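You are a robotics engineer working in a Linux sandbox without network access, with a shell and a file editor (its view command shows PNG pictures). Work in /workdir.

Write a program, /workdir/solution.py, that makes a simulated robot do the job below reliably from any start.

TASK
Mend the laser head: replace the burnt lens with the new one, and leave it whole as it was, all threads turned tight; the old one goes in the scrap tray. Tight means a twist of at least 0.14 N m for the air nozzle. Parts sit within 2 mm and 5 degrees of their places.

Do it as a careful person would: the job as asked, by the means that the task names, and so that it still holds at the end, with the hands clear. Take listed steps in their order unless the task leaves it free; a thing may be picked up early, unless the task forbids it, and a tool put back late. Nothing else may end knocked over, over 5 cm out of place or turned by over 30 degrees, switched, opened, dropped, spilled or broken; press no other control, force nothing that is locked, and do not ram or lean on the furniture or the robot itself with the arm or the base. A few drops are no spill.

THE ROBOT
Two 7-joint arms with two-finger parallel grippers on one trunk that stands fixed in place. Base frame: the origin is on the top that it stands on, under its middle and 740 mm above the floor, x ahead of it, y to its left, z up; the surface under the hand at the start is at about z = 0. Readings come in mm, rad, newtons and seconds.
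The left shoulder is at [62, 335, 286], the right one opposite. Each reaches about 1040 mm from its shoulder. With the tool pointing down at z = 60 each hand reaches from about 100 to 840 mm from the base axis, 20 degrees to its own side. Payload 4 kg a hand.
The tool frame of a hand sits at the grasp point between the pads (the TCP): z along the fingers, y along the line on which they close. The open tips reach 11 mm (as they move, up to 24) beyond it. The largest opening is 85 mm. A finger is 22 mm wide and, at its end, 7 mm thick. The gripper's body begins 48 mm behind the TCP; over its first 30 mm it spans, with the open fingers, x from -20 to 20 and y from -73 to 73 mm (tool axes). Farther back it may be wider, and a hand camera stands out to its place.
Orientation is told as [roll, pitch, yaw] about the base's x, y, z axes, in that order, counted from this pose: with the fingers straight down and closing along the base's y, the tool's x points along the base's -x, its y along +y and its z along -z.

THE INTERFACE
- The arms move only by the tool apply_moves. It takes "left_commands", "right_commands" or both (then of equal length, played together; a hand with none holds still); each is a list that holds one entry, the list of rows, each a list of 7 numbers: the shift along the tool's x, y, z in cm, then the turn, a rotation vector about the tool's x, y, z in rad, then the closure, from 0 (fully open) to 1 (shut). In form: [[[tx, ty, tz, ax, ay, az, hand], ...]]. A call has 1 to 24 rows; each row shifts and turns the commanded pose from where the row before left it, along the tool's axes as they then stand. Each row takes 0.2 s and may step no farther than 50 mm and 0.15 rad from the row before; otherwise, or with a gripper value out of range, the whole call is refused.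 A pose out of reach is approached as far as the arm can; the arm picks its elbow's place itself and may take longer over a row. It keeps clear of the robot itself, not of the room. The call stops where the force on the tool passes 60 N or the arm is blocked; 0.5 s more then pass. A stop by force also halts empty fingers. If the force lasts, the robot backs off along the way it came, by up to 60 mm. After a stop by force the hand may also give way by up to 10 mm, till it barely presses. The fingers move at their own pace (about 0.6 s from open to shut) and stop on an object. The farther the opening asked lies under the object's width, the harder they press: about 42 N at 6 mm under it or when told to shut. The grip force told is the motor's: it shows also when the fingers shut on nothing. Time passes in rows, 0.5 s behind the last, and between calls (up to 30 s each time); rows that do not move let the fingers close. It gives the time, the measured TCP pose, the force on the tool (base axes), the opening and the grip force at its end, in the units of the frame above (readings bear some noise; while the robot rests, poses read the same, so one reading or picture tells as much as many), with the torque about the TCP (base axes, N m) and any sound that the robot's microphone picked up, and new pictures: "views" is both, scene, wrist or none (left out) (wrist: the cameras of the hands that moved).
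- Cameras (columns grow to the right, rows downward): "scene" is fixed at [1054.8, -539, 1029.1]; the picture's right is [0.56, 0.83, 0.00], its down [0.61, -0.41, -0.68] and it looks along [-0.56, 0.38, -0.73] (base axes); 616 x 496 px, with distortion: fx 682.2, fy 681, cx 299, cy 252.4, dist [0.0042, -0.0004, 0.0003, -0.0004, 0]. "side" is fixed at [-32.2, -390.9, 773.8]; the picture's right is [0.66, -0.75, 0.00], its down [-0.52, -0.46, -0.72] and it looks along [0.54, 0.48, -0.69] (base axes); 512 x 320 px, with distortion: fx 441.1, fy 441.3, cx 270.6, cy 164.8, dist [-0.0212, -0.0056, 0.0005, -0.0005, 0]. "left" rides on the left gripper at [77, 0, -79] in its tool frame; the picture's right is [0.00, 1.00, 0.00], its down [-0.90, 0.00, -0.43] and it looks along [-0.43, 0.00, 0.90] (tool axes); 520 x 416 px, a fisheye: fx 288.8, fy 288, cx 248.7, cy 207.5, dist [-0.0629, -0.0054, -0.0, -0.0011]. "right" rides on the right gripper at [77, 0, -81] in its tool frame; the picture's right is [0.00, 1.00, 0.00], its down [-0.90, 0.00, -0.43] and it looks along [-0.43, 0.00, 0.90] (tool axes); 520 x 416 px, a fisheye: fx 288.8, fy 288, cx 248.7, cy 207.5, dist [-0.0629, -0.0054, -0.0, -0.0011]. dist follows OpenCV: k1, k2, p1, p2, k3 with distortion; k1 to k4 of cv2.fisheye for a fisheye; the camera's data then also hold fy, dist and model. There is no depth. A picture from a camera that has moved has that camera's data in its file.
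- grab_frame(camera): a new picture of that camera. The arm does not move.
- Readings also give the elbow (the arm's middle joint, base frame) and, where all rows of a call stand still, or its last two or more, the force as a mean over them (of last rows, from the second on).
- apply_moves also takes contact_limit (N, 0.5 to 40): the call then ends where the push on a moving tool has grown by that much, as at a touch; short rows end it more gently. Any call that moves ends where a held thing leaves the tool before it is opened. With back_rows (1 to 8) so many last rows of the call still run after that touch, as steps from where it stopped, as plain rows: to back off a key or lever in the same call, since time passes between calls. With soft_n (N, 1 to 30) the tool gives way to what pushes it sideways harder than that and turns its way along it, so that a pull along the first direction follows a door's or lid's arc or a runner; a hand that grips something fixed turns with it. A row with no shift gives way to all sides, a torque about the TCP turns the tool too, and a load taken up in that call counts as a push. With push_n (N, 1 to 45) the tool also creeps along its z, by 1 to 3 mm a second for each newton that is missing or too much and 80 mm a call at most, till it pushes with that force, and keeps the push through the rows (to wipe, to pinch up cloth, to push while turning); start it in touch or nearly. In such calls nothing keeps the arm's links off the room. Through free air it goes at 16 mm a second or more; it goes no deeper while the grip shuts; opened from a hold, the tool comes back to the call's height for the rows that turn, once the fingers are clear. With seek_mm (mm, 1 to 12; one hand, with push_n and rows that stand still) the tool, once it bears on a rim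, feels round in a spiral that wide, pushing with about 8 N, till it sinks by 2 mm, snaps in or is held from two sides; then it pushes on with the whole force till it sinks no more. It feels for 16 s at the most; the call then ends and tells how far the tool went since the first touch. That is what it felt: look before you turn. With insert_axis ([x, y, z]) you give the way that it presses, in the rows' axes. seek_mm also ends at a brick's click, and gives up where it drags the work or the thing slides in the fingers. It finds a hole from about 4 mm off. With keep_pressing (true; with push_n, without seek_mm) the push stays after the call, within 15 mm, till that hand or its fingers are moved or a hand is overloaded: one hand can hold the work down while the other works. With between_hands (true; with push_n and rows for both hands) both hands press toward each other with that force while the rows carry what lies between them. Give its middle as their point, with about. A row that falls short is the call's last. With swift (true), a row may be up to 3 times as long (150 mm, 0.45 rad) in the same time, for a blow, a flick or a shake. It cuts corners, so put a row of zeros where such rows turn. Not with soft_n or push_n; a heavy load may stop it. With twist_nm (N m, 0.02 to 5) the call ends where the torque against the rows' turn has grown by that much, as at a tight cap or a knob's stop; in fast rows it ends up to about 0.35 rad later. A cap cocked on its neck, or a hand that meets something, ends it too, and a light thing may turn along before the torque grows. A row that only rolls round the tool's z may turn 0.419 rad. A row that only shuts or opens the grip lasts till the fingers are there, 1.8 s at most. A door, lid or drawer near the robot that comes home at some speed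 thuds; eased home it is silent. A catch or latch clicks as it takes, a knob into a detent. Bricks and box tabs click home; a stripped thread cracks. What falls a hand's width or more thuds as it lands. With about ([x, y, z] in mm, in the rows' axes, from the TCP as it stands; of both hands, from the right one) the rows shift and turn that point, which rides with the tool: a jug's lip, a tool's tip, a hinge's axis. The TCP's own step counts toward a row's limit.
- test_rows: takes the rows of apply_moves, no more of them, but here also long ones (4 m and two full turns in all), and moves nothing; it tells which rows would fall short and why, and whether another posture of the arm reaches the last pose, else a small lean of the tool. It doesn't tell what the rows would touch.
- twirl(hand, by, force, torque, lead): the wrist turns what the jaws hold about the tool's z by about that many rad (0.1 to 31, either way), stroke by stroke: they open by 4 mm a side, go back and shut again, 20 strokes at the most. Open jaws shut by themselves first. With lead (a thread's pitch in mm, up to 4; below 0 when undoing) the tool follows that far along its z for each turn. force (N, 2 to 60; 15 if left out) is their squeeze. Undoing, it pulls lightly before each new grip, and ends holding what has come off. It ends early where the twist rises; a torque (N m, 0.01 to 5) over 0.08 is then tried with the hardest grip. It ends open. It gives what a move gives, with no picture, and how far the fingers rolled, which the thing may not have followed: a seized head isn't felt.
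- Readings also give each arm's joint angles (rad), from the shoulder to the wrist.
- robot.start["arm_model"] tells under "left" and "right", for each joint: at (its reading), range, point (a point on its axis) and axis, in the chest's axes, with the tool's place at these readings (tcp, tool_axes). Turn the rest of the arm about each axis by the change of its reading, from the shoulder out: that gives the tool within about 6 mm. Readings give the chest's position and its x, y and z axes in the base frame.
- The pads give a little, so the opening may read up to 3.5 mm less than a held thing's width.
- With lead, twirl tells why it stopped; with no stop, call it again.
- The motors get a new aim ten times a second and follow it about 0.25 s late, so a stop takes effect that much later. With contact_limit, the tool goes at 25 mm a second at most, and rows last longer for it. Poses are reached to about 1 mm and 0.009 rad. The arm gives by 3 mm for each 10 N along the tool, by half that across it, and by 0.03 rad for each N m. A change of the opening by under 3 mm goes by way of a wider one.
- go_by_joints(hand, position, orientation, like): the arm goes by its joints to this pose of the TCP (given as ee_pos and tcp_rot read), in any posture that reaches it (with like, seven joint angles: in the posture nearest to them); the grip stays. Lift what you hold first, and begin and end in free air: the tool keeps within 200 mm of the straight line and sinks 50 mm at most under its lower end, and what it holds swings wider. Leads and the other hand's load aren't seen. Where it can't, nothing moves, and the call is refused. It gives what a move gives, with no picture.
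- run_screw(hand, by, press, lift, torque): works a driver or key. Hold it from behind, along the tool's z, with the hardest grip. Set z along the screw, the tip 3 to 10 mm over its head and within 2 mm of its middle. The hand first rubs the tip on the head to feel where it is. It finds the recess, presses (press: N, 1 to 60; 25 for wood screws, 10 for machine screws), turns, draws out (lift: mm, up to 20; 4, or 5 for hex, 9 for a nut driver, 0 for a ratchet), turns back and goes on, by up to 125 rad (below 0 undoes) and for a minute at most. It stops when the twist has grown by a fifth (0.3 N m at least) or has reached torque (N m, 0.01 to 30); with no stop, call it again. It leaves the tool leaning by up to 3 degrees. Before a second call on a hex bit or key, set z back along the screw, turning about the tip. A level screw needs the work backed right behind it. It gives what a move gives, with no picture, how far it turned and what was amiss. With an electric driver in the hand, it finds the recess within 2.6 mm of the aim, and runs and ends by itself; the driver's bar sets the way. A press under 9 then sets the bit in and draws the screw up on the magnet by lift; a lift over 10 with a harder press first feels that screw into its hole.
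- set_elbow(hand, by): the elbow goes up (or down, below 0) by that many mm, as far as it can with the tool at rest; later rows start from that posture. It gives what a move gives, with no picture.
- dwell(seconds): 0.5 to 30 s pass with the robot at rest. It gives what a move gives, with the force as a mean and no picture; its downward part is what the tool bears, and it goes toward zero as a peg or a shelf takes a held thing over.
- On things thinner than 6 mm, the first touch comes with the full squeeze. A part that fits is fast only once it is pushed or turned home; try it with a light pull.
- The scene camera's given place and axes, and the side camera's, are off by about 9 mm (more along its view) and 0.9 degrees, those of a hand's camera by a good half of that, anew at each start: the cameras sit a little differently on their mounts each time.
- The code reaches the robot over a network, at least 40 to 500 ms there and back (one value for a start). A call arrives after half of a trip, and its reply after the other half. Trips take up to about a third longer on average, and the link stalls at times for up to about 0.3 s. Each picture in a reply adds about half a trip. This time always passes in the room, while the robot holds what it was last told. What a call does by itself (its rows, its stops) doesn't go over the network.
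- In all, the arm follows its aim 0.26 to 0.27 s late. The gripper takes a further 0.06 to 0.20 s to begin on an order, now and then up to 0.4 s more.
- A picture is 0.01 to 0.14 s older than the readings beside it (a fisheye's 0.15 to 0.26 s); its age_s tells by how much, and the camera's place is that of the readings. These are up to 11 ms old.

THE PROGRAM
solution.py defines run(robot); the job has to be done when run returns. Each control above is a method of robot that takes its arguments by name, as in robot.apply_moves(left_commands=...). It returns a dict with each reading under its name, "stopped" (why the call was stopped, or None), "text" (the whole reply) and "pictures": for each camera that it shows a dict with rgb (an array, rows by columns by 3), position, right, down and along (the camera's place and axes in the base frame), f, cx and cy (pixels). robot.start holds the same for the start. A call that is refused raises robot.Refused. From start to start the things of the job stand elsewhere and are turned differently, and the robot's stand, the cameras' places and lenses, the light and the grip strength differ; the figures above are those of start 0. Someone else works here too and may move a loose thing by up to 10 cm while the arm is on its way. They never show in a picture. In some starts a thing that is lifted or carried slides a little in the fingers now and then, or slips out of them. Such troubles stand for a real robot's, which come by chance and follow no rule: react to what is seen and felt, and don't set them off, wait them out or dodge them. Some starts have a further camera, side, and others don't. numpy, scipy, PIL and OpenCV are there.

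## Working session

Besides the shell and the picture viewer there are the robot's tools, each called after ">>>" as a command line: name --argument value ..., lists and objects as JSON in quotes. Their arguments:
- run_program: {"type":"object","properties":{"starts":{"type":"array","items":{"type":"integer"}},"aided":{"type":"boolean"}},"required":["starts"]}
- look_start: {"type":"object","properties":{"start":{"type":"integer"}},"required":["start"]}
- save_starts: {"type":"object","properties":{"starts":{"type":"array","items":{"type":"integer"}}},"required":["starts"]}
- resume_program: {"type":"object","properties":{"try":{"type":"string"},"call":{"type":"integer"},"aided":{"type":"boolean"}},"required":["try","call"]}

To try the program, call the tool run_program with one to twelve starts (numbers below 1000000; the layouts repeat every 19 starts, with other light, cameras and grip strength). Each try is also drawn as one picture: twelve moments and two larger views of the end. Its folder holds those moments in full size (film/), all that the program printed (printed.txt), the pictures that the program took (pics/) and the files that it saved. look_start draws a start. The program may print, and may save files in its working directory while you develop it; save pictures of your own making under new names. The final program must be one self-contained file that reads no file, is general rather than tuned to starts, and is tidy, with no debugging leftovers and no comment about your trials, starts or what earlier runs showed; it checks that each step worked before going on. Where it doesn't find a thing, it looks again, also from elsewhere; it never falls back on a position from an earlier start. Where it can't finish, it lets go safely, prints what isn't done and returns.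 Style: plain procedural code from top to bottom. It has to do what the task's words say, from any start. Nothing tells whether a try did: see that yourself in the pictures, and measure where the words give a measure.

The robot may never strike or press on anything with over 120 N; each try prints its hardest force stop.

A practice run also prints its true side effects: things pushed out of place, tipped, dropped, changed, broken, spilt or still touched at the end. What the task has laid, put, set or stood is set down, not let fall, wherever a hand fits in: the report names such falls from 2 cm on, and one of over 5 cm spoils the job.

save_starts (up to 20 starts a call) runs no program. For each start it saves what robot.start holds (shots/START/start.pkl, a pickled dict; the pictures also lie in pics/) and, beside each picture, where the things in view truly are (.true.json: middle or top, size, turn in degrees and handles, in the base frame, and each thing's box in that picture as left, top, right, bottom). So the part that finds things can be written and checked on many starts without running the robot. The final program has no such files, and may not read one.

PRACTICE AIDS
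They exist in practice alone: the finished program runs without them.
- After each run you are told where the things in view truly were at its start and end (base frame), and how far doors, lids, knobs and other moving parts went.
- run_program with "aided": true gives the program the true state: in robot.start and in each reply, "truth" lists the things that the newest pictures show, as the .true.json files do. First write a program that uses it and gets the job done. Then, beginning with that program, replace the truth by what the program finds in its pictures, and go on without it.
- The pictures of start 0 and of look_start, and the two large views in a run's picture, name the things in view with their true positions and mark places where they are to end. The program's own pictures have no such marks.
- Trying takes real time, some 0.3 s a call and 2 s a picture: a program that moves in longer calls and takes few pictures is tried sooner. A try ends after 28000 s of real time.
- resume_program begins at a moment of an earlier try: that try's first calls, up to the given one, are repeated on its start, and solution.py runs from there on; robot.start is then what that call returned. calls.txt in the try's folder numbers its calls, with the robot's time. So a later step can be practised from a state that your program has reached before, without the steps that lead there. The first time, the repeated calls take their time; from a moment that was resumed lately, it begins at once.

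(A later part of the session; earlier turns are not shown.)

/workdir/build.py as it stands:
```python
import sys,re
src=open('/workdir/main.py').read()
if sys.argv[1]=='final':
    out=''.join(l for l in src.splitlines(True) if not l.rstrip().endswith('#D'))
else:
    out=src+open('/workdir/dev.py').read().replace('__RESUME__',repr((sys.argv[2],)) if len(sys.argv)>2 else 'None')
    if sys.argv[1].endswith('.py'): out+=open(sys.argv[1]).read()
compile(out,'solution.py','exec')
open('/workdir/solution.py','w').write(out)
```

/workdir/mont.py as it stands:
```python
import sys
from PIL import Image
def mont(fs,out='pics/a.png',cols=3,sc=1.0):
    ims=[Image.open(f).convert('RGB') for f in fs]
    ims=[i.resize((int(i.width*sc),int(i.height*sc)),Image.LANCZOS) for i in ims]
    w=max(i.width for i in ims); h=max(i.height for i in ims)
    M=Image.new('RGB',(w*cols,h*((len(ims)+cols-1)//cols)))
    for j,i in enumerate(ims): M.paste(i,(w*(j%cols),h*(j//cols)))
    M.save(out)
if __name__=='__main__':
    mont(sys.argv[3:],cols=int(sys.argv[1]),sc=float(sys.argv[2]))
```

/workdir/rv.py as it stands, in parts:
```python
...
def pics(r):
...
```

>>> resume_program --try "044_start75" --call 302

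```text
start 75: the program ran to its end; ended at 666 s after 269 calls; force stops 0; side effects: none; picture: runs/047_start75/film.png
truly, at the start (base frame, mm): new lens middle [37.0, -113.0, 9.0], turned 157.0 degrees; air nozzle middle [237.0, 28.0, 102.0], turned -96.0 degrees; head scrap top [127.0, -168.0, 4.0], turned -77.0 degrees; leaflet middle [517.0, -71.0, 133.0], turned -98.0 degrees
truly, at the end (base frame, mm): new lens middle [237.0, 29.0, 79.0], turned -179.0 degrees; spacer ring middle [237.0, 29.0, 91.0], turned -71.0 degrees; air ring middle [237.0, 29.0, 103.0], turned -84.0 degrees; air nozzle middle [237.0, 28.0, 102.0], turned -119.0 degrees; burnt lens middle [126.0, -170.0, 13.0], turned 172.0 degrees; head scrap top [127.0, -168.0, 4.0], turned -77.0 degrees; scrap tray middle [127.0, -168.0, 11.0], turned -77.0 degrees; leaflet middle [517.0, -71.0, 133.0], turned -98.0 degrees
 333 STRAIGHTEN [3.06, -1.47, 1.644, 2.285, 0.913, 0.951, 1.035]
A try to see where the parts are failed: a place is out of reach.
 362 SLIPPED new lens [241.  185.3  57.8] 20.400
 362 MISHAP fit the new lens
 368 ON HEAD new lens None 0.000 0.000
 492 SLID air nozzle [-2.47 -2.09  0.  ] -0.209 13.505 [ -1.15   0.15 -11.  ] [ 0.    0.15 -0.99]
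The laser head is mended.
 571 end t 666.100 real 276
```

```bash
cd /workdir && cp main.py main_v7.py && python build.py dev
```

```text
(no output)
```

>>> run_program --starts '[77,78,79,80,81,82,83,84,85,86,87,88]'

```text
start 77: the program ran to its end; ended at 480 s after 339 calls; force stops 0; side effects: none; picture: runs/048_start77/film.png
truly, at the start (base frame, mm): new lens middle [341.0, 183.0, 9.0], turned 138.0 degrees; air nozzle middle [237.0, 228.0, 102.0], turned -96.0 degrees; head scrap top [183.0, -42.0, 4.0], turned -96.0 degrees; leaflet middle [521.0, 139.0, 133.0], turned -97.0 degrees; scrap tray middle [183.0, -42.0, 11.0], turned -96.0 degrees
truly, at the end (base frame, mm): new lens middle [237.0, 228.0, 79.0], turned 139.0 degrees; air nozzle middle [237.0, 228.0, 102.0], turned -25.0 degrees; burnt lens middle [184.0, -41.0, 13.0], turned -156.0 degrees; head scrap top [183.0, -42.0, 4.0], turned -96.0 degrees; leaflet middle [521.0, 139.0, 133.0], turned -97.0 degrees; scrap tray middle [183.0, -42.0, 11.0], turned -96.0 degrees
The laser head is mended.
 339 end t 479.700 real 494

start 78: the program ran to its end; ended at 628 s after 362 calls; force stops 0; side effects: none; picture: runs/048_start78/film.png
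truly, at the start (base frame, mm): new lens middle [211.0, 145.0, 9.0], turned 141.0 degrees; air nozzle middle [337.0, 178.0, 102.0], turned -96.0 degrees; head scrap top [283.0, -92.0, 4.0], turned -96.0 degrees; scrap tray middle [283.0, -92.0, 11.0], turned -96.0 degrees; leaflet middle [559.0, 246.0, 133.0], turned -112.0 degrees
truly, at the end (base frame, mm): new lens middle [337.0, 179.0, 79.0], turned 141.0 degrees; air nozzle middle [337.0, 178.0, 102.0], turned -35.0 degrees; burnt lens middle [282.0, -91.0, 13.0], turned -16.0 degrees; head scrap top [283.0, -92.0, 4.0], turned -96.0 degrees; leaflet middle [559.0, 246.0, 133.0], turned -112.0 degrees; scrap tray middle [283.0, -92.0, 11.0], turned -96.0 degrees
The laser head is mended.
 362 end t 627.400 real 612

start 79: the program ran to its end; ended at 541 s after 325 calls; force stops 0; side effects: none; picture: runs/048_start79/film.png
truly, at the start (base frame, mm): new lens middle [350.0, 171.0, 9.0], turned 30.0 degrees; air nozzle middle [287.0, 178.0, 102.0], turned -96.0 degrees; head scrap top [233.0, -92.0, 4.0], turned -96.0 degrees; leaflet middle [499.0, 120.0, 133.0], turned -88.0 degrees; scrap tray middle [233.0, -92.0, 11.0], turned -96.0 degrees
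truly, at the end (base frame, mm): new lens middle [287.0, 178.0, 79.0], turned 30.0 degrees; air nozzle middle [287.0, 178.0, 102.0], turned -29.0 degrees; burnt lens middle [237.0, -90.0, 13.0], turned -37.0 degrees; head scrap top [233.0, -92.0, 4.0], turned -96.0 degrees; leaflet middle [499.0, 120.0, 133.0], turned -88.0 degrees; scrap tray middle [233.0, -92.0, 11.0], turned -96.0 degrees
  78 SLID air nozzle [-2.76  0.45 -0.  ] -0.048 12.710 [ -0.71   0.43 -35.08] [ 0.01  0.01 -1.  ]
The laser head is mended.
 325 end t 540.500 real 549

start 80: the program ran to its end; ended at 785 s after 554 calls; force stops 0; side effects: none; picture: runs/048_start80/film.png
truly, at the start (base frame, mm): new lens middle [487.0, 46.0, 9.0], turned 150.0 degrees; air nozzle middle [322.0, -13.0, 102.0], turned -6.0 degrees; head scrap top [592.0, -67.0, 4.0], turned -6.0 degrees; leaflet middle [469.0, 222.0, 133.0], turned 1.0 degrees; scrap tray middle [592.0, -67.0, 11.0], turned -6.0 degrees
truly, at the end (base frame, mm): new lens middle [321.0, -13.0, 79.0], turned 149.0 degrees; air nozzle middle [322.0, -13.0, 102.0], turned -118.0 degrees; burnt lens middle [590.0, -63.0, 13.0], turned 85.0 degrees; head scrap top [592.0, -67.0, 4.0], turned -6.0 degrees; leaflet middle [469.0, 222.0, 133.0], turned 1.0 degrees; scrap tray middle [592.0, -67.0, 11.0], turned -6.0 degrees
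 240 SOUND ['heard: thud']
 240 STOP stopped in row 9 (right hand): the held thing left the tool; the commanded pose is now the measured one
 240 SLIPPED air ring [321.6 -12.5 151.5] 23.500
 240 MISHAP fit the air ring
 246 ON HEAD air ring [328.75  -6.21 115.     0.     0.  ] 4.586 0.190
 250 ON HEAD spacer [320.78 -12.45 103.     0.     0.  ] 5.724 0.976
A try to see where the parts are failed: the air ring was not found.
 301 ON HEAD spacer [320.79 -12.51 103.     0.     0.  ] 5.990 0.996
 372 TRAVEL SHORT [203.87   7.27  59.39] [ 40.9 -66.3  61.3] None
 373 STRAIGHTEN [1.815, 0.337, -0.066, 2.463, 0.072, 0.342, 2.426]
 387 ON HEAD spacer [320.44 -12.56 103.     0.     0.  ] 5.792 0.932
 416 TRAVEL SHORT [221.68  12.98  53.59] [223.3  14.4  64. ] None
 417 STRAIGHTEN [0.353, 1.34, -1.093, 1.264, 0.302, 1.71, 2.107]
 432 ON HEAD spacer [322.39 -12.24 103.     0.     0.  ] 5.743 0.974
The laser head is mended.
 554 end t 784.700 real 808

start 81: the program ran to its end; ended at 565 s after 317 calls; force stops 0; side effects: none; picture: runs/048_start81/film.png
truly, at the start (base frame, mm): new lens middle [163.0, 64.0, 9.0], turned 35.0 degrees; air nozzle middle [237.0, 128.0, 102.0], turned -96.0 degrees; head scrap top [183.0, -142.0, 4.0], turned -96.0 degrees; leaflet middle [503.0, 14.0, 133.0], turned -104.0 degrees; scrap tray middle [183.0, -142.0, 11.0], turned -96.0 degrees
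truly, at the end (base frame, mm): new lens middle [237.0, 128.0, 79.0], turned 35.0 degrees; air nozzle middle [237.0, 128.0, 102.0], turned -102.0 degrees; burnt lens middle [180.0, -142.0, 13.0], turned -154.0 degrees; head scrap top [183.0, -142.0, 4.0], turned -96.0 degrees; leaflet middle [503.0, 14.0, 133.0], turned -104.0 degrees; scrap tray middle [183.0, -142.0, 11.0], turned -96.0 degrees
The laser head is mended.
 317 end t 564.500 real 560

start 82: the program ran to its end; ended at 781 s after 448 calls; force stops 0; side effects: none; picture: runs/048_start82/film.png
truly, at the start (base frame, mm): new lens middle [217.0, 138.0, 9.0], turned 120.0 degrees; air nozzle middle [237.0, 28.0, 102.0], turned -96.0 degrees; head scrap top [131.0, -173.0, 4.0], turned -57.0 degrees; leaflet middle [498.0, 23.0, 133.0], turned -90.0 degrees; scrap tray middle [131.0, -173.0, 11.0], turned -57.0 degrees
truly, at the end (base frame, mm): new lens middle [239.0, 27.0, 85.0], turned 91.0 degrees; spacer ring middle [267.0, 234.0, 15.0], turned 110.0 degrees; air ring middle [288.0, -75.0, 9.0], turned -106.0 degrees; air nozzle middle [288.0, 132.0, 37.0], turned 172.0 degrees; burnt lens middle [127.0, -175.0, 13.0], turned -116.0 degrees; head scrap top [131.0, -173.0, 4.0], turned -57.0 degrees; scrap tray middle [131.0, -173.0, 11.0], turned -57.0 degrees; leaflet middle [498.0, 23.0, 133.0], turned -90.0 degrees
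 198 STOP stopped in row 8 (right hand): the held thing left the tool; the commanded pose is now the measured one
 198 SLIPPED spacer [255.  138.  141.6] 21.500
 198 MISHAP fit the spacer
 204 ON HEAD spacer None 0.000 0.000
 208 ON HEAD new lens [237.41  28.54  91.     0.     0.  ] 7.112 0.918
 230 OVERTURNED spacer
 248 TRAVEL SHORT [197.19 118.08  51.32] [194.9 119.7  57.9] None
 249 STRAIGHTEN [0.511, 0.93, -0.321, 1.684, -0.792, 1.084, 2.44]
 269 ON HEAD new lens [253.27  26.9   91.     0.     0.  ] 3.550 0.166
A try to see where the parts are failed: the new lens was not found.
A try to see where the parts are failed: the new lens was not found.
A try to see where the parts are failed: the new lens was not found.
A try to see where the parts are failed: the new lens was not found.
Not done: see where the parts are; fit the new lens; fit the spacer; fit the air ring; fit the air nozzle; turn the air nozzle tight.
 448 end t 781.200 real 842

start 83: the program ran to its end; ended at 522 s after 338 calls; force stops 0; side effects: none; picture: runs/048_start83/film.png
truly, at the start (base frame, mm): new lens middle [381.0, 208.0, 9.0], turned 123.0 degrees; air nozzle middle [287.0, 228.0, 102.0], turned -96.0 degrees; head scrap top [253.0, -19.0, 4.0], turned -36.0 degrees; leaflet middle [546.0, 248.0, 133.0], turned -96.0 degrees; scrap tray middle [253.0, -19.0, 11.0], turned -36.0 degrees
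truly, at the end (base frame, mm): new lens middle [287.0, 228.0, 79.0], turned 126.0 degrees; air nozzle middle [287.0, 228.0, 102.0], turned -94.0 degrees; burnt lens middle [254.0, -19.0, 13.0], turned -175.0 degrees; head scrap top [253.0, -19.0, 4.0], turned -36.0 degrees; leaflet middle [546.0, 248.0, 133.0], turned -96.0 degrees; scrap tray middle [253.0, -19.0, 11.0], turned -36.0 degrees
The laser head is mended.
 338 end t 522.400 real 524

start 84: the program ran to its end; ended at 568 s after 312 calls; force stops 0; side effects: none; picture: runs/048_start84/film.png
truly, at the start (base frame, mm): new lens middle [90.0, -60.0, 9.0], turned 92.0 degrees; air nozzle middle [237.0, 128.0, 102.0], turned -96.0 degrees; head scrap top [127.0, 79.0, 4.0], turned 145.0 degrees; leaflet middle [485.0, 150.0, 133.0], turned -92.0 degrees; scrap tray middle [127.0, 79.0, 11.0], turned 145.0 degrees
truly, at the end (base frame, mm): new lens middle [237.0, 129.0, 79.0], turned 91.0 degrees; air nozzle middle [237.0, 128.0, 102.0], turned -92.0 degrees; burnt lens middle [128.0, 80.0, 13.0], turned -96.0 degrees; head scrap top [127.0, 79.0, 4.0], turned 145.0 degrees; scrap tray middle [127.0, 79.0, 11.0], turned 145.0 degrees; leaflet middle [485.0, 150.0, 133.0], turned -92.0 degrees
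The laser head is mended.
 312 end t 568.000 real 537

start 85: the program ran to its end; ended at 502 s after 310 calls; force stops 0; side effects: none; picture: runs/048_start85/film.png
truly, at the start (base frame, mm): new lens middle [303.0, -55.0, 9.0], turned -162.0 degrees; air nozzle middle [237.0, 128.0, 102.0], turned -96.0 degrees; head scrap top [183.0, -142.0, 4.0], turned -96.0 degrees; leaflet middle [482.0, 98.0, 133.0], turned -85.0 degrees; scrap tray middle [183.0, -142.0, 11.0], turned -96.0 degrees
truly, at the end (base frame, mm): new lens middle [237.0, 129.0, 79.0], turned -163.0 degrees; air nozzle middle [237.0, 128.0, 102.0], turned -148.0 degrees; burnt lens middle [183.0, -147.0, 13.0], turned 162.0 degrees; head scrap top [183.0, -142.0, 4.0], turned -96.0 degrees; leaflet middle [482.0, 98.0, 133.0], turned -85.0 degrees; scrap tray middle [183.0, -142.0, 11.0], turned -96.0 degrees
 181 STOP stopped in row 2 (right hand): it sank and bears again, or is held from two sides; the commanded pose is 
 181 SEEK new lens [ 0.9  -1.54 -0.7 ] [0.4, -0.5, 0.6]
The laser head is mended.
 310 end t 501.800 real 537

start 86: the program ran to its end; ended at 528 s after 366 calls; force stops 0; side effects: none; picture: runs/048_start86/film.png
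truly, at the start (base frame, mm): new lens middle [223.0, 15.0, 13.0], turned -52.0 degrees; air nozzle middle [287.0, 178.0, 102.0], turned -96.0 degrees; head scrap top [233.0, -92.0, 4.0], turned -96.0 degrees; leaflet middle [509.0, 112.0, 133.0], turned -90.0 degrees; scrap tray middle [233.0, -92.0, 11.0], turned -96.0 degrees
truly, at the end (base frame, mm): new lens middle [287.0, 178.0, 79.0], turned -49.0 degrees; air nozzle middle [287.0, 178.0, 102.0], turned -46.0 degrees; burnt lens middle [236.0, -94.0, 13.0], turned -55.0 degrees; head scrap top [233.0, -92.0, 4.0], turned -96.0 degrees; leaflet middle [509.0, 112.0, 133.0], turned -90.0 degrees; scrap tray middle [233.0, -92.0, 11.0], turned -96.0 degrees
 277 STOP stopped in row 4 (right hand): the held thing left the tool; the commanded pose is now the measured one
 277 SLIPPED air nozzle [191.2 112.2  94.5] 33.200
 277 MISHAP fit the air nozzle
 283 ON HEAD air nozzle [285.16 184.41 160.     0.     0.  ] 6.761 0.879
 287 ON HEAD air ring [286.23 177.97 115.     0.     0.  ] 5.726 0.936
The laser head is mended.
 366 end t 528.000 real 542

start 87: the program ran to its end; ended at 504 s after 380 calls; force stops 0; side effects: none; picture: runs/048_start87/film.png
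truly, at the start (base frame, mm): new lens middle [606.0, -51.0, 11.0], turned -56.0 degrees; air nozzle middle [472.0, -63.0, 102.0], turned -6.0 degrees; head scrap top [742.0, -116.0, 4.0], turned -6.0 degrees; leaflet middle [417.0, 188.0, 133.0], turned -14.0 degrees
truly, at the end (base frame, mm): new lens middle [471.0, -62.0, 79.0], turned -96.0 degrees; air nozzle middle [472.0, -63.0, 102.0], turned 32.0 degrees; burnt lens middle [745.0, -117.0, 13.0], turned -67.0 degrees; head scrap top [743.0, -116.0, 4.0], turned -6.0 degrees; leaflet middle [417.0, 188.0, 133.0], turned -14.0 degrees; scrap tray middle [743.0, -116.0, 11.0], turned -6.0 degrees
 178 SLID new lens [ 2.85  0.26 -0.01] 0.251 7.696 [-0.1  0.  15.1] [ 0.  0. -1.]
 229 SLIPPED spacer [ 540.7 -155.8   56.1] 20.300
 229 MISHAP fit the spacer
 235 ON HEAD spacer None 0.000 0.000
 239 ON HEAD new lens [471.34 -64.23  91.     0.     0.  ] 7.567 0.949
The laser head is mended.
 380 end t 504.000 real 523

start 88: the program ran to its end; ended at 504 s after 319 calls; force stops 0; side effects: none; picture: runs/048_start88/film.png
truly, at the start (base frame, mm): new lens middle [497.0, -17.0, 9.0], turned 126.0 degrees; air nozzle middle [572.0, -63.0, 102.0], turned -6.0 degrees; head scrap top [842.0, -117.0, 4.0], turned -6.0 degrees; leaflet middle [624.0, 182.0, 133.0], turned -16.0 degrees
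truly, at the end (base frame, mm): new lens middle [572.0, -63.0, 79.0], turned 127.0 degrees; air nozzle middle [572.0, -63.0, 102.0], turned -74.0 degrees; burnt lens middle [849.0, -116.0, 13.0], turned -7.0 degrees; head scrap top [843.0, -117.0, 4.0], turned -6.0 degrees; leaflet middle [624.0, 182.0, 133.0], turned -16.0 degrees; scrap tray middle [843.0, -117.0, 11.0], turned -6.0 degrees
The laser head is mended.
 319 end t 503.500 real 491
```

```bash
cd /workdir && cp final_v1.py solution.py; awk '$1>=190 && $1<=290' runs/048_start82/log.txt | cut -c1-170; awk '$1>=226 && $1<=270' runs/048_start82/trace.txt | grep -v ' test ' | cut -c1-260; python - <<'E'
from rv import *
from mont import mont
P=pics('runs/048_start82')
ns=[n for n in P if 204<=n<=275]; print(ns)
mont([P[n][0] for n in ns][:9],cols=3)
E
```

```text
 191   two views [268.91 232.19  16.53   0.     0.  ] 7.666 match 1.000 rim 0.471
 195   grip spacer 29.900 27.000 hold [-0.04 -0.   15.4 ] -0.003 [-0.4, 0.7, 0.4]
 197   pose [237.34  28.24 120.9 ] yaw 2.618 tilt [0. 0.] cost 0.122 rank 0
 198 STOP stopped in row 8 (right hand): the held thing left the tool; the commanded pose is now the measured one
 198 SLIPPED spacer [255.  138.  141.6] 21.500
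 198 MISHAP fit the spacer
 198 == see where the parts are t 304.600 real 300
 201   pose [176.64  63.29 209.  ] yaw 2.618 tilt [ 0. -0.] cost 0.001 rank 0
 204 ON HEAD spacer None 0.000 0.000
 205   pose [176.64  63.29 197.  ] yaw 2.618 tilt [ 0. -0.] cost 0.001 rank 0
 208 ON HEAD new lens [237.41  28.54  91.     0.     0.  ] 7.112 0.918
 209   pose [237.41  28.54 105.5 ] yaw 2.618 tilt [ 0. -0.] cost 0.002 rank 0
 213   two views [237.37  28.69  85.36   0.     0.  ] 8.146 match 0.919 rim 0.699
 214   pose [194.3  173.17 170.  ] yaw 2.618 tilt [ 0. -0.] cost 0.004 rank 0
 217   see spacer [318.19 215.8   17.     0.     0.  ] edge 7.769 match 0.940
 218   pose [257.57 250.8  170.  ] yaw 2.618 tilt [ 0. -0.] cost 0.003 rank 0
 221   see spacer [322.18 221.3   17.     0.     0.  ] edge 5.127 match 0.938
 221 == fit the spacer t 328.100 real 328
 222   pose [261.56 256.3  170.  ] yaw 2.618 tilt [ 0. -0.] cost 0.001 rank 0
 225   see spacer [321.85 220.92  17.     0.     0.  ] edge 5.089 match 0.966
 226   pose [321.85 220.92  33.5 ] yaw 1.920 tilt [ 0. -0.] cost 0.348 rank 0
 230   two views [319.86 219.26  11.69   0.     0.  ] 6.739 match 1.000 rim -0.051
 230 OVERTURNED spacer
 231   pose [314.   226.24  28.46] yaw -0.873 tilt [-0.38 -0.32] cost 450.356 rank 0
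 238   grip spacer 29.900 21.500 hold [ 5.88  0.   29.88] 2.648 [0.6, -0.3, -0.3]
 247   pose [197.19 118.08  25.54] yaw -0.524 tilt [0.5  0.87] cost 244.236 rank 7
 248 TRAVEL SHORT [197.19 118.08  51.32] [194.9 119.7  57.9] None
 249 STRAIGHTEN [0.511, 0.93, -0.321, 1.684, -0.792, 1.084, 2.44]
 255   set down 22.555 1.700
 257   pose [249.35 225.21  25.54] yaw -2.793 tilt [ 0.34 -0.94] cost 67.436 rank 0
 261   set down -0.051 0.600
 263 == see where the parts are t 404.800 real 424
 266   pose [171.49   4.35 197.  ] yaw -2.793 tilt [ 0. -0.] cost 0.002 rank 0
 269 ON HEAD new lens [253.27  26.9   91.     0.     0.  ] 3.550 0.166
 270   pose [171.49   4.35 170.  ] yaw -2.793 tilt [ 0. -0.] cost 0.002 rank 0
 273   see new lens None edge 0.000 match 0.000
 273   fallen [242.24 -92.47  15.     0.14   1.56] 2.310
 274   pose [171.49   4.35 300.  ] yaw -2.793 tilt [ 0. -0.] cost 0.003 rank 0
 277   see new lens None edge 0.000 match 0.000
 277   fallen [227.88 -12.2   15.     0.13   1.57] 2.485
 278   pose [291.49   4.35 280.  ] yaw -2.793 tilt [ 0. -0.] cost 0.002 rank 0
 281   see new lens None edge 0.000 match 0.000
 281   fallen [224.78 -10.69  15.     0.13   1.57] 2.783
 282   pose [208.57 118.47 280.  ] yaw -2.793 tilt [ 0. -0.] cost 0.002 rank 0
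 285   see new lens [273.19  15.05  17.     0.     0.  ] edge 5.410 match 0.165
 285   fallen [ 405.77 -130.39   15.     -1.56    0.16] 3.146
 286   pose [ 339.12 -162.79  170.  ] yaw -2.793 tilt [ 0. -0.] cost 0.003 rank 0
 289   see new lens None edge 0.000 match 0.000
 289   fallen [ 267.46 -279.36   15.      1.09   -1.13] 1.854
 290   pose [ 79.56 133.82 280.  ] yaw 2.618 tilt [ 0. -0.] cost 0.436 rank 0
227 apply 1  t 334.9 p [262.2, 255.7, 170.1] r [-0.001, -0.006, 2.615] F [0.1, 0.0, 1.1] Tz -0.01 w 48.4 j7 -1.377 el 523.7  J [1.6, 1.0, 0.9, 1.0, -0.7, 1.4, -1.4]
228 apply 10  t 337.6 p [322.2, 222.1, 67.6] r [0.002, 0.0, 1.916] F [-0.7, 0.5, 0.8] Tz 0.03 w 48.4 j7 -1.834 el 471.8  J [1.5, 1.1, 1.0, 1.2, -0.9, 1.3, -1.8]
229 dwell  {'seconds': 0.5} t 338.8 p [321.7, 221.9, 67.8] r [0.0, 0.002, 1.918] F [-0.1, 0.0, -1.2] Tz -0.01 w 48.4 j7 -1.834 el 471.8  J [1.5, 1.1, 1.0, 1.2, -0.9, 1.3, -1.8]
230 pic {}
232 apply 1  t 341.0 p [321.7, 221.9, 67.7] r [0.0, 0.002, 1.918] F [-0.1, -0.1, -0.2] Tz -0.01 w 48.4 j7 -1.834 el 471.8  J [1.5, 1.1, 1.0, 1.2, -0.9, 1.3, -1.8]
233 apply 24  t 346.6 p [316.4, 224.9, 66.5] r [0.286, -0.255, -1.724] F [0.2, -1.0, -0.6] Tz -0.02 w 48.4 j7 0.332 el 454.3  J [1.5, 1.1, 0.6, 0.9, -0.2, 1.4, 0.3]
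234 apply 8  t 348.9 p [313.3, 225.8, 65.0] r [0.0, -0.503, -0.871] F [-0.3, 0.1, -0.3] Tz -0.02 w 48.4 j7 1.037 el 431.1  J [1.5, 1.2, 0.5, 0.7, -0.0, 1.5, 1.0]
235 apply 1  t 349.8 p [314.3, 226.9, 65.5] r [0.002, -0.503, -0.873] F [0.2, 0.3, -0.1] Tz -0.02 w 48.4 j7 1.037 el 429.6  J [1.5, 1.2, 0.5, 0.7, -0.0, 1.5, 1.0]
236 apply 8 {'contact_limit': 6.0} t 352.1 p [313.7, 225.8, 27.4] r [0.0, -0.504, -0.873] F [-0.2, 0.4, -0.2] Tz -0.02 w 48.4 j7 1.012 el 410.3  J [1.5, 1.3, 0.5, 0.7, -0.0, 1.5, 1.0]
237 apply 1  t 353.0 p [313.9, 226.0, 29.2] r [0.0, -0.494, -0.873] F [-0.4, 0.4, 0.6] Tz 0.01 w 48.4 j7 1.016 el 414.4  J [1.5, 1.3, 0.5, 0.7, -0.0, 1.5, 1.0]
238 apply 1  t 354.3 p [313.9, 226.0, 29.1] r [0.0, -0.494, -0.873] F [0.6, -0.3, -0.3] Tz 0.02 w 29.9 j7 1.016 el 414.4  J [1.5, 1.3, 0.5, 0.7, -0.0, 1.5, 1.0]
239 apply 3  t 355.6 p [314.3, 226.3, 54.9] r [0.002, -0.494, -0.873] F [0.2, -0.8, 0.0] Tz 0.0 w 29.9 j7 1.028 el 430.4  J [1.5, 1.2, 0.5, 0.7, -0.0, 1.5, 1.0]
248 apply 18  t 362.1 p [194.9, 119.7, 57.9] r [-0.044, 0.979, -0.562] F [-2.4, 2.4, 14.6] Tz -0.24 w 29.9 j7 2.519 el 503.3  J [0.5, 1.0, -0.3, 1.7, -0.8, 1.0, 2.5]
249 apply 2  t 363.2 p [208.0, 121.9, 113.7] r [-0.011, 0.999, -0.532] F [0.5, 0.7, 1.1] Tz 0.05 w 29.9 j7 2.44 el 537.4  J [0.5, 0.9, -0.3, 1.7, -0.8, 1.1, 2.4]
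250 apply 5  t 365.1 p [208.5, 122.1, 259.7] r [-0.01, 0.999, -0.534] F [0.3, 0.1, 0.1] Tz 0.0 w 29.9 j7 2.189 el 618.2  J [0.5, 0.7, -0.3, 1.6, -0.8, 1.3, 2.2]
251 go_by  {'hand': 'right', 'position': [330.0, -100.0, 300.0], 'orientation': [0.0, 0.0, -2.2], 'like': [0.0, 0.2, -0.8, 1.7, 0.1, 1.3, 0.0]} t 372.2 p [330.5, -100.5, 300.0] r [-0.002, 0.002, -2.201] F [0.4, -0.3, 0.0] Tz 0.01 w 29.9 j7 0.087 el 697.1  J [0
252 apply 24  t 377.7 p [196.2, 118.7, 216.1] r [0.0, 1.003, -0.526] F [0.1, -0.9, 1.4] Tz 0.0 w 29.9 j7 1.562 el 475.4  J [0.1, 1.1, -1.3, 1.7, 0.0, 0.9, 1.6]
253 apply 6  t 379.6 p [195.3, 119.5, 56.7] r [-0.042, 0.97, -0.562] F [-4.8, 3.9, 17.6] Tz -0.35 w 29.9 j7 1.677 el 378.8  J [0.1, 1.4, -1.1, 1.7, 0.2, 0.8, 1.7]
254 apply 14 {'contact_limit': 4.0} t 380.8 p [197.5, 117.6, 48.8] r [-0.014, 0.988, -0.534] F [-0.6, 2.2, 1.1] Tz -0.06 w 29.9 j7 1.709 el 365.9 stopped in row 3 (right hand): the force on the tool changed by as much as was asked; the commanded pose now lies 
255 apply 12 {'contact_limit': 4.0} t 381.9 p [197.8, 117.7, 49.0] r [-0.016, 0.989, -0.538] F [-1.7, 1.2, 1.7] Tz -0.1 w 29.9 j7 1.707 el 368.1 stopped in row 2 (right hand): the force on the tool changed by as much as was asked; the commanded pose now lies o
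256 apply 4  t 383.5 p [198.3, 116.3, 78.7] r [-0.009, 0.993, -0.53] F [1.0, 0.0, -0.8] Tz 0.0 w 29.9 j7 1.684 el 383.5  J [0.1, 1.3, -1.1, 1.7, 0.2, 0.8, 1.7]
258 apply 24  t 389.6 p [235.8, 197.7, 94.9] r [0.176, 0.59, -2.15] F [0.7, -0.2, 0.0] Tz 0.0 w 29.9 j7 -0.23 el 589.3  J [2.0, 0.8, 0.7, 2.0, -0.3, 0.1, -0.2]
259 apply 9  t 396.2 p [249.7, 225.3, 77.4] r [-0.003, 1.0, -2.8] F [-0.4, -0.4, -0.2] Tz 0.02 w 29.9 j7 -2.627 el 531.0  J [1.8, 0.9, 0.1, 1.8, 1.5, 0.9, -2.6]
260 apply 22 {'contact_limit': 4.0} t 401.0 p [249.9, 225.3, 26.1] r [-0.003, 1.0, -2.8] F [0.5, -0.2, 0.8] Tz -0.03 w 29.9 j7 -2.744 el 485.8 stopped in row 20 (right hand): the force on the tool changed by as much as was asked; the commanded pose now lies on
261 apply 4 {'contact_limit': 4.0} t 402.2 p [249.7, 225.2, 26.1] r [-0.003, 1.0, -2.8] F [-0.7, 0.2, 0.6] Tz -0.04 w 29.9 j7 -2.742 el 489.8 stopped in row 3 (right hand): the force on the tool changed by as much as was asked; the commanded pose now lies on t
262 apply 1  t 403.3 p [249.7, 225.2, 25.9] r [-0.003, 1.0, -2.798] F [0.4, -0.5, 0.8] Tz 0.02 w 48.8 j7 -2.742 el 490.7  J [1.8, 1.1, 0.1, 1.8, 1.5, 0.9, -2.7]
263 apply 4  t 404.8 p [250.5, 225.2, 65.0] r [-0.003, 0.998, -2.8] F [0.5, 1.1, 0.3] Tz 0.01 w 48.8 j7 -2.656 el 525.4  J [1.8, 1.0, 0.1, 1.8, 1.5, 0.9, -2.7]
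264 apply 1  t 405.7 p [250.5, 225.1, 64.9] r [-0.003, 1.0, -2.798] F [-0.6, 0.1, 0.2] Tz -0.03 w 48.8 j7 -2.658 el 522.4  J [1.8, 1.0, 0.1, 1.8, 1.5, 0.9, -2.7]
265 apply 4  t 407.2 p [250.7, 224.8, 95.5] r [-0.005, 0.998, -2.8] F [0.9, 0.7, 0.0] Tz -0.03 w 48.8 j7 -2.585 el 544.3  J [1.8, 0.9, 0.1, 1.8, 1.4, 0.9, -2.6]
267 apply 12  t 410.8 p [171.9, 5.2, 196.8] r [0.002, -0.002, -2.796] F [-0.2, -0.4, 0.3] Tz 0.02 w 48.8 j7 -1.03 el 692.3  J [0.9, 0.3, -0.4, 2.0, 0.1, 0.9, -1.0]
268 dwell  {'seconds': 0.5} t 411.9 p [172.0, 5.0, 196.5] r [0.004, -0.002, -2.796] F [0.6, -0.4, 0.4] Tz 0.01 w 48.5 j7 -1.031 el 690.9  J [0.9, 0.3, -0.4, 2.0, 0.1, 0.9, -1.0]
269 pic {}
[204, 208, 213, 217, 221, 225, 230, 269, 273]
```

View /workdir/pics/a.png

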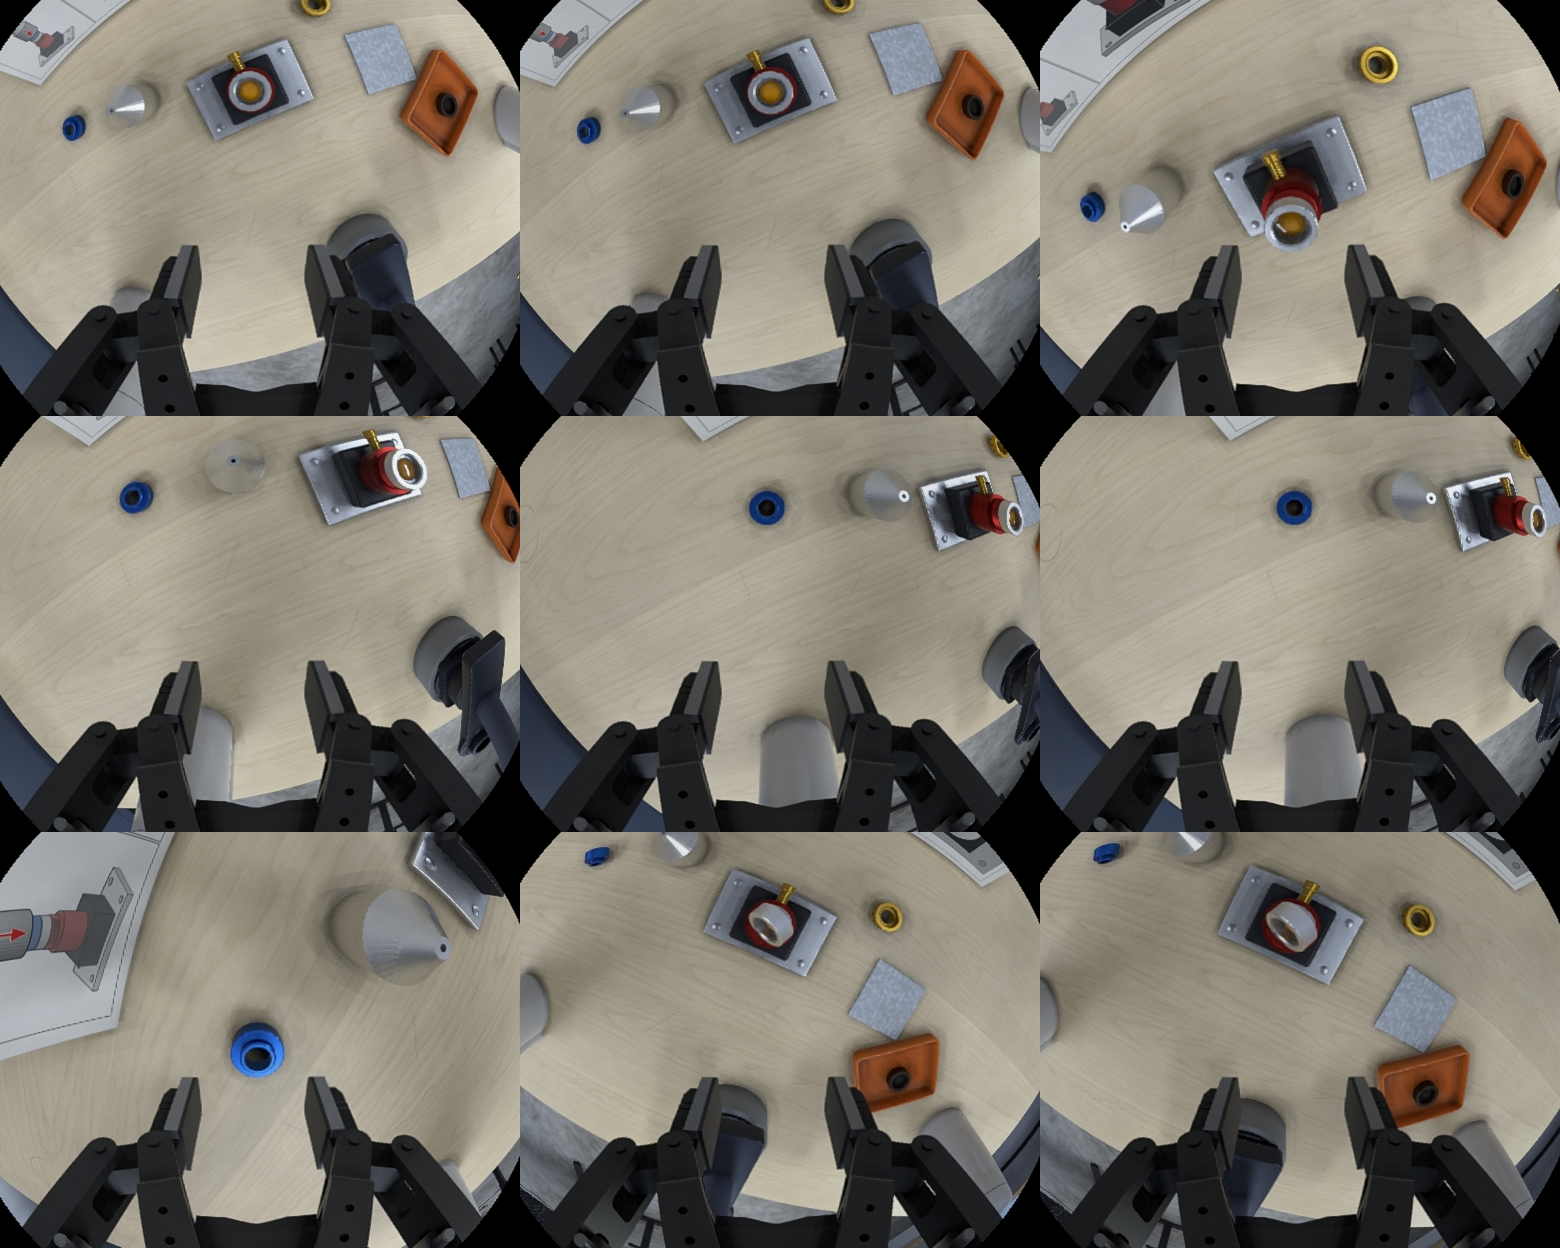

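```bash
cd /workdir && awk '$1>=238 && $1<=470' runs/048_start80/log.txt | grep -v "  tray" | cut -c1-150; awk '$1>=366 && $1<=376 || $1>=410 && $1<=424' runs/048_start80/trace.txt | grep -v ' test ' | cut -c1-200; python - <<'E'
from rv import *
from mont import mont
P=pics('runs/048_start80')
ns=[n for n in P if 240<=n<=470]; print(ns)
mont([P[n][0] for n in ns if n<300 or n>=305][:24],cols=6,sc=0.55)
E
```

```text
 239   pose [321.39 -12.93 131.7 ] yaw -2.443 tilt [ 0. -0.] cost 0.080 rank 0
 240 SOUND ['heard: thud']
 240 STOP stopped in row 9 (right hand): the held thing left the tool; the commanded pose is now the measured one
 240 SLIPPED air ring [321.6 -12.5 151.5] 23.500
 240 MISHAP fit the air ring
 240 == see where the parts are t 359.800 real 373
 243   pose [267.92 -57.79 221.  ] yaw -2.443 tilt [ 0. -0.] cost 0.000 rank 0
 246 ON HEAD air ring [328.75  -6.21 115.     0.     0.  ] 4.586 0.190
 247   pose [267.92 -57.79 209.  ] yaw -2.443 tilt [ 0. -0.] cost 0.000 rank 0
 250 ON HEAD spacer [320.78 -12.45 103.     0.     0.  ] 5.724 0.976
 251   pose [320.78 -12.45 117.5 ] yaw -2.443 tilt [ 0. -0.] cost 0.000 rank 0
 255   two views [320.56 -12.15  98.77   0.     0.  ] 7.696 match 0.997 rim 0.513
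 256   pose [268.12 -57.34 170.  ] yaw -2.443 tilt [ 0. -0.] cost 0.000 rank 0
 259   see air ring [332.12  23.93  17.     0.     0.  ] edge 4.514 match 0.206
 259   fallen [316.04  18.82  15.     0.97  -1.24] 1.060
 260   pose [268.12 -57.34 300.  ] yaw -2.443 tilt [ 0. -0.] cost 0.000 rank 0
 263   see air ring [333.29  22.4   17.     0.     0.  ] edge 5.863 match 0.195
 263   fallen [334.73  18.72  15.     0.72   1.39] 1.326
 264   pose [388.12 -57.34 280.  ] yaw -2.443 tilt [ 0. -0.] cost 0.000 rank 0
 267   see air ring [320.99  20.    17.     0.     0.  ] edge 5.010 match 0.234
 267   fallen [304.37  22.27  15.    -0.3   -1.54] 1.439
 268   pose [305.2   56.79 280.  ] yaw -2.443 tilt [ 0. -0.] cost 0.000 rank 0
 271   see air ring None edge 0.000 match 0.000
 271   fallen [641.5  -97.63  15.    -1.53   0.37] 0.471
 272   pose [171.04  13.19 280.  ] yaw -2.443 tilt [ 0. -0.] cost 0.000 rank 0
 275   see air ring [346.02  12.4   17.     0.     0.  ] edge 6.805 match 0.202
 275   fallen [323.36  16.07  15.     0.35  -1.53] 1.217
 276   pose [ 171.04 -127.87  280.  ] yaw -2.443 tilt [ 0. -0.] cost 0.000 rank 0
 279   see air ring None edge 0.000 match 0.000
 279   fallen [-123.41 -441.9    15.     -0.      1.57] 0.000
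 280   pose [ 305.2  -171.47  280.  ] yaw -2.443 tilt [ 0. -0.] cost 0.000 rank 0
 283   see air ring None edge 0.000 match 0.000
 283   fallen [  10.09 -482.7    15.     -0.      1.57] 0.000
 284   pose [487.92 -57.79 280.  ] yaw -2.443 tilt [ 0. -0.] cost 0.000 rank 0
 287   see air ring [296.34  23.79  17.     0.     0.  ] edge 5.675 match 0.197
 287   fallen [310.79  25.19  15.    -0.75   1.38] 1.484
 288   pose [ 98.57  62.9  280.  ] yaw -2.269 tilt [ 0. -0.] cost 0.083 rank 0
 291   see air ring [354.28   7.63  17.     0.     0.  ] edge 7.866 match 0.205
 291   fallen [350.37  -0.    15.     1.53   0.36] 1.858
 292   pose [ 344.54 -275.65  280.  ] yaw -2.269 tilt [ 0. -0.] cost 0.003 rank 0
 295   see air ring None edge 0.000 match 0.000
 295   fallen [  41.34 -577.33   15.     -0.      1.57] 0.000
 295 == see where the parts are t 439.900 real 484
 298   pose [276.55 -66.42 209.  ] yaw -2.269 tilt [ 0. -0.] cost 0.001 rank 0
 301 ON HEAD spacer [320.79 -12.51 103.     0.     0.  ] 5.990 0.996
 339   pose [319.5  -16.05 117.12] yaw -1.920 tilt [ 0.19 -0.07] cost 22.174 rank 36
 343   two views [320.63 -12.43  97.21   0.     0.  ] 7.025 match 1.000 rim 0.498
 344   pose [297.61 -78.57 170.  ] yaw -1.920 tilt [ 0. -0.] cost 0.001 rank 0
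 347   see air ring [317.21  25.94  17.     0.     0.  ] edge 4.675 match 0.211
 347   fallen [314.16  19.98  15.     1.    -1.22] 1.028
 348   pose [297.61 -78.57 300.  ] yaw -1.920 tilt [ 0. -0.] cost 0.000 rank 0
 351   see air ring [-27.05 -93.69  17.     0.     0.  ] edge 7.495 match 0.482
 351   fallen [-31.35 -88.81  15.    -1.55  -0.24] 3.421
 352   pose [ -53.99 -162.99  170.  ] yaw -1.920 tilt [ 0. -0.] cost 2.476 rank 0
 355   see air ring [ -39.05 -100.77   17.      0.      0.  ] edge 5.456 match 0.558
 355   fallen [ -36.33 -106.19   15.      1.55    0.24] 4.276
 355 == fit the air ring t 482.400 real 532
 356   pose [ -61.58 -163.57  170.  ] yaw -1.920 tilt [ 0. -0.] cost 0.001 rank 0
 359   see air ring [ -35.69 -100.83   17.      0.      0.  ] edge 4.736 match 0.579
 359   fallen [ -36.27 -106.89   15.      1.55    0.27] 3.952
 360   pose [ -37.04 -102.45   34.  ] yaw 1.745 tilt [ 0. -0.] cost 211.399 rank 0
 369   grip air ring 29.700 30.000 hold [ 4.13 -0.   19.04] 1.580 [-0.5, -0.8, 0.5]
 371   pose [203.87   7.27  34.  ] yaw 0.175 tilt [-0.    0.01] cost 1.277 rank 0
 372 TRAVEL SHORT [203.87   7.27  59.39] [ 40.9 -66.3  61.3] None
 373 STRAIGHTEN [1.815, 0.337, -0.066, 2.463, 0.072, 0.342, 2.426]
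 379   set down -0.116 1.400
 381 == see where the parts are t 535.000 real 588
 384   pose [390.48  -0.64 209.  ] yaw 0.175 tilt [ 0. -0.] cost 0.002 rank 0
 387 ON HEAD spacer [320.44 -12.56 103.     0.     0.  ] 5.792 0.932
 388   pose [320.44 -12.56 117.5 ] yaw 0.175 tilt [ 0. -0.] cost 0.001 rank 0
 392   two views [320.65 -12.64  98.26   0.     0.  ] 7.549 match 1.000 rim 0.516
 392 == fit the air ring t 546.800 real 599
 393   pose [278.54  19.52 170.  ] yaw 0.175 tilt [ 0. -0.] cost 0.001 rank 0
 396   see air ring [205.73   9.21  17.     0.     0.  ] edge 4.760 match 0.565
 396   fallen [200.55   7.46  15.     0.25  -1.55] 4.200
 397   pose [201.28   7.51  33.62] yaw 0.175 tilt [ 0.03 -0.2 ] cost 105.665 rank 0
 405   grip air ring 30.300 35.900 hold [ 4.67 -0.   17.93] 1.367 [-0.3, -0.4, 0.7]
 415   pose [221.68  12.98  28.69] yaw 0.349 tilt [-0.34  0.94] cost 176.701 rank 8
 416 TRAVEL SHORT [221.68  12.98  53.59] [223.3  14.4  64. ] None
 417 STRAIGHTEN [0.353, 1.34, -1.093, 1.264, 0.302, 1.71, 2.107]
 424   set down 11.147 -1.100
 426 == see where the parts are t 598.700 real 649
 429   pose [387.33  11.15 209.  ] yaw 0.349 tilt [ 0. -0.] cost 0.002 rank 0
 432 ON HEAD spacer [322.39 -12.24 103.     0.     0.  ] 5.743 0.974
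 433   pose [322.39 -12.24 117.5 ] yaw 0.349 tilt [ 0. -0.] cost 0.002 rank 0
 437   two views [322.52 -12.21  98.38   0.     0.  ] 7.404 match 1.000 rim 0.439
 437 == fit the air ring t 611.100 real 659
 438   pose [273.   31.2 170. ] yaw 0.349 tilt [ 0. -0.] cost 0.002 rank 0
 441   see air ring [221.97  12.77  17.     0.     0.  ] edge 7.765 match 0.993
 442   pose [221.97  12.77  33.5 ] yaw 0.349 tilt [ 0. -0.] cost 0.001 rank 0
 446   two views [222.16  13.1   15.11   0.     0.  ] 8.191 match 1.000 rim 0.397
 451   grip air ring 29.700 36.400 hold [ 0.22  0.   14.7 ] -0.000 [-0.1, 0.1, -0.5]
 453   pose [321.75 -12.72 132.2 ] yaw 0.349 tilt [ 0. -0.] cost 0.000 rank 0
 456   hold air ring [ 0.22  0.   14.7 ] shift [-0.09  0.46  0.  ] lean 0.034 edge 8.457
 461   above [ 0.54 -0.92  8.  ]
 463   down [-0.57  0.37  0.1 ] [0.3, -1.0, 0.0]
 467   is_at air ring [ 0.54 -0.15 -0.  ] edge 8.527 colour 1.000
 467 == fit the air nozzle t 647.500 real 693
 468   pose [445.09 -86.21 170.  ] yaw 0.349 tilt [ 0. -0.] cost 0.000 rank 0
366 apply 8 {'contact_limit': 6.0} t 503.2 p [-36.7, -102.0, 33.2] r [0.002, -0.003, 1.749] F [0.2, 0.0, -0.6] Tz -0.04 w 48.5 j7 2.82 el 654.1  J [1.9, 0.5, -0.0, 2.5, 0.1, 0.1, 2.8]
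367 apply 1  t 504.1 p [-36.4, -101.9, 34.1] r [0.003, -0.004, 1.739] F [0.9, 0.2, 1.3] Tz -0.01 w 48.5 j7 2.667 el 653.4  J [1.9, 0.5, -0.1, 2.5, 0.2, 0.1, 2.7]
368 apply 1  t 505.0 p [-37.4, -102.6, 34.2] r [0.002, 0.009, 1.749] F [0.1, -0.1, -0.3] Tz 0.02 w 48.5 j7 2.674 el 655.0  J [1.9, 0.5, -0.1, 2.5, 0.2, 0.2, 2.7]
369 apply 1  t 506.3 p [-37.3, -102.7, 34.0] r [0.002, 0.009, 1.749] F [-0.5, -0.8, 0.5] Tz -0.03 w 29.7 j7 2.674 el 655.0  J [1.9, 0.5, -0.1, 2.5, 0.2, 0.2, 2.7]
370 apply 3  t 507.6 p [-35.4, -103.7, 59.4] r [0.002, 0.007, 1.747] F [-0.3, 0.9, 1.1] Tz 0.0 w 29.7 j7 2.691 el 671.8  J [1.8, 0.4, -0.2, 2.5, 0.2, 0.3, 2.7]
372 apply 14  t 510.0 p [40.9, -66.3, 61.3] r [0.0, 0.0, 1.229] F [0.0, 0.2, 0.0] Tz -0.02 w 29.7 j7 2.606 el 672.2  J [1.6, 0.4, -0.1, 2.4, 0.1, 0.3, 2.6]
373 apply 2  t 511.1 p [-12.5, -96.7, 77.5] r [-0.002, -0.002, 1.23] F [-0.6, -0.7, -0.2] Tz 0.04 w 29.7 j7 2.426 el 683.4  J [1.8, 0.3, -0.1, 2.5, 0.1, 0.3, 2.4]
374 apply 7  t 513.2 p [-11.8, -95.4, 260.6] r [0.0, 0.0, 1.23] F [-0.1, -0.3, -1.1] Tz 0.0 w 29.7 j7 2.532 el 706.1  J [1.7, -0.1, -0.1, 2.1, -0.0, 1.1, 2.5]
375 go_by  {'hand': 'right', 'position': [330.0, -100.0, 300.0], 'orientation': [0.0, 0.0, -2.2], 'like': [0.0, 0.2, -0.8, 1.7, 0.1, 1.3, 0.0]} t 521.1 p [330.0, -99.9, 299.6] r [-0.002, 0.002, -2.199
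376 apply 24  t 526.7 p [202.8, 7.3, 168.1] r [-0.004, 0.011, 0.173] F [0.3, 0.1, -0.6] Tz 0.03 w 29.7 j7 1.482 el 634.0  J [0.4, 0.6, -1.2, 1.9, 0.6, 1.0, 1.5]
416 apply 15  t 572.8 p [223.3, 14.4, 64.0] r [-0.082, 0.944, 0.265] F [-6.7, -5.3, 27.0] Tz -0.62 w 30.3 j7 2.096 el 369.4  J [0.4, 1.4, -1.0, 1.3, 0.4, 1.6, 2.1]
417 apply 2  t 573.9 p [223.3, 8.0, 114.0] r [-0.012, 1.002, 0.335] F [0.3, -1.1, 0.7] Tz 0.0 w 30.3 j7 2.107 el 388.4  J [0.4, 1.3, -1.1, 1.3, 0.3, 1.7, 2.1]
418 apply 5  t 575.6 p [224.6, 10.0, 259.7] r [-0.014, 1.0, 0.333] F [1.1, 0.6, -0.3] Tz 0.04 w 30.3 j7 1.983 el 465.0  J [0.3, 1.1, -1.2, 1.2, 0.1, 1.9, 2.0]
419 go_by  {'hand': 'right', 'position': [330.0, -100.0, 300.0], 'orientation': [0.0, 0.0, -2.2], 'like': [0.0, 0.2, -0.8, 1.7, 0.1, 1.3, 0.0]} t 582.8 p [330.3, -99.8, 299.8] r [0.002, 0.0, -2.197] F
420 apply 24  t 588.4 p [237.5, -2.7, 300.1] r [-0.396, 0.775, -0.195] F [-0.1, -0.2, -0.1] Tz 0.02 w 30.3 j7 1.552 el 500.3  J [0.3, 1.1, -1.3, 1.2, 0.2, 1.9, 1.6]
421 apply 13  t 591.6 p [218.9, 13.4, 51.9] r [-0.004, 1.002, 0.347] F [0.0, -0.2, 0.0] Tz 0.03 w 30.3 j7 2.011 el 302.3  J [0.3, 1.6, -1.3, 1.2, 0.5, 1.7, 2.0]
422 apply 13 {'contact_limit': 4.0} t 593.4 p [220.5, 13.0, 43.8] r [-0.002, 1.002, 0.345] F [-2.3, -0.2, -1.7] Tz -0.12 w 30.3 j7 2.021 el 295.5 stopped in row 6 (right hand): the force on the tool c
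423 apply 10 {'contact_limit': 4.0} t 594.9 p [221.1, 11.7, 38.5] r [-0.007, 0.999, 0.339] F [-0.5, -0.4, -0.7] Tz 0.02 w 30.3 j7 2.023 el 295.6 stopped in row 4 (right hand): the force on the tool ch
424 apply 8 {'contact_limit': 4.0} t 596.1 p [220.9, 12.2, 38.2] r [-0.007, 0.998, 0.34] F [-0.7, -0.3, -1.1] Tz 0.04 w 30.3 j7 2.025 el 292.6 stopped in row 3 (right hand): the force on the tool chan
[246, 250, 255, 259, 263, 267, 271, 275, 279, 283, 287, 291, 295, 301, 343, 347, 351, 355, 359, 387, 392, 396, 432, 437, 441, 446, 456, 467]
```

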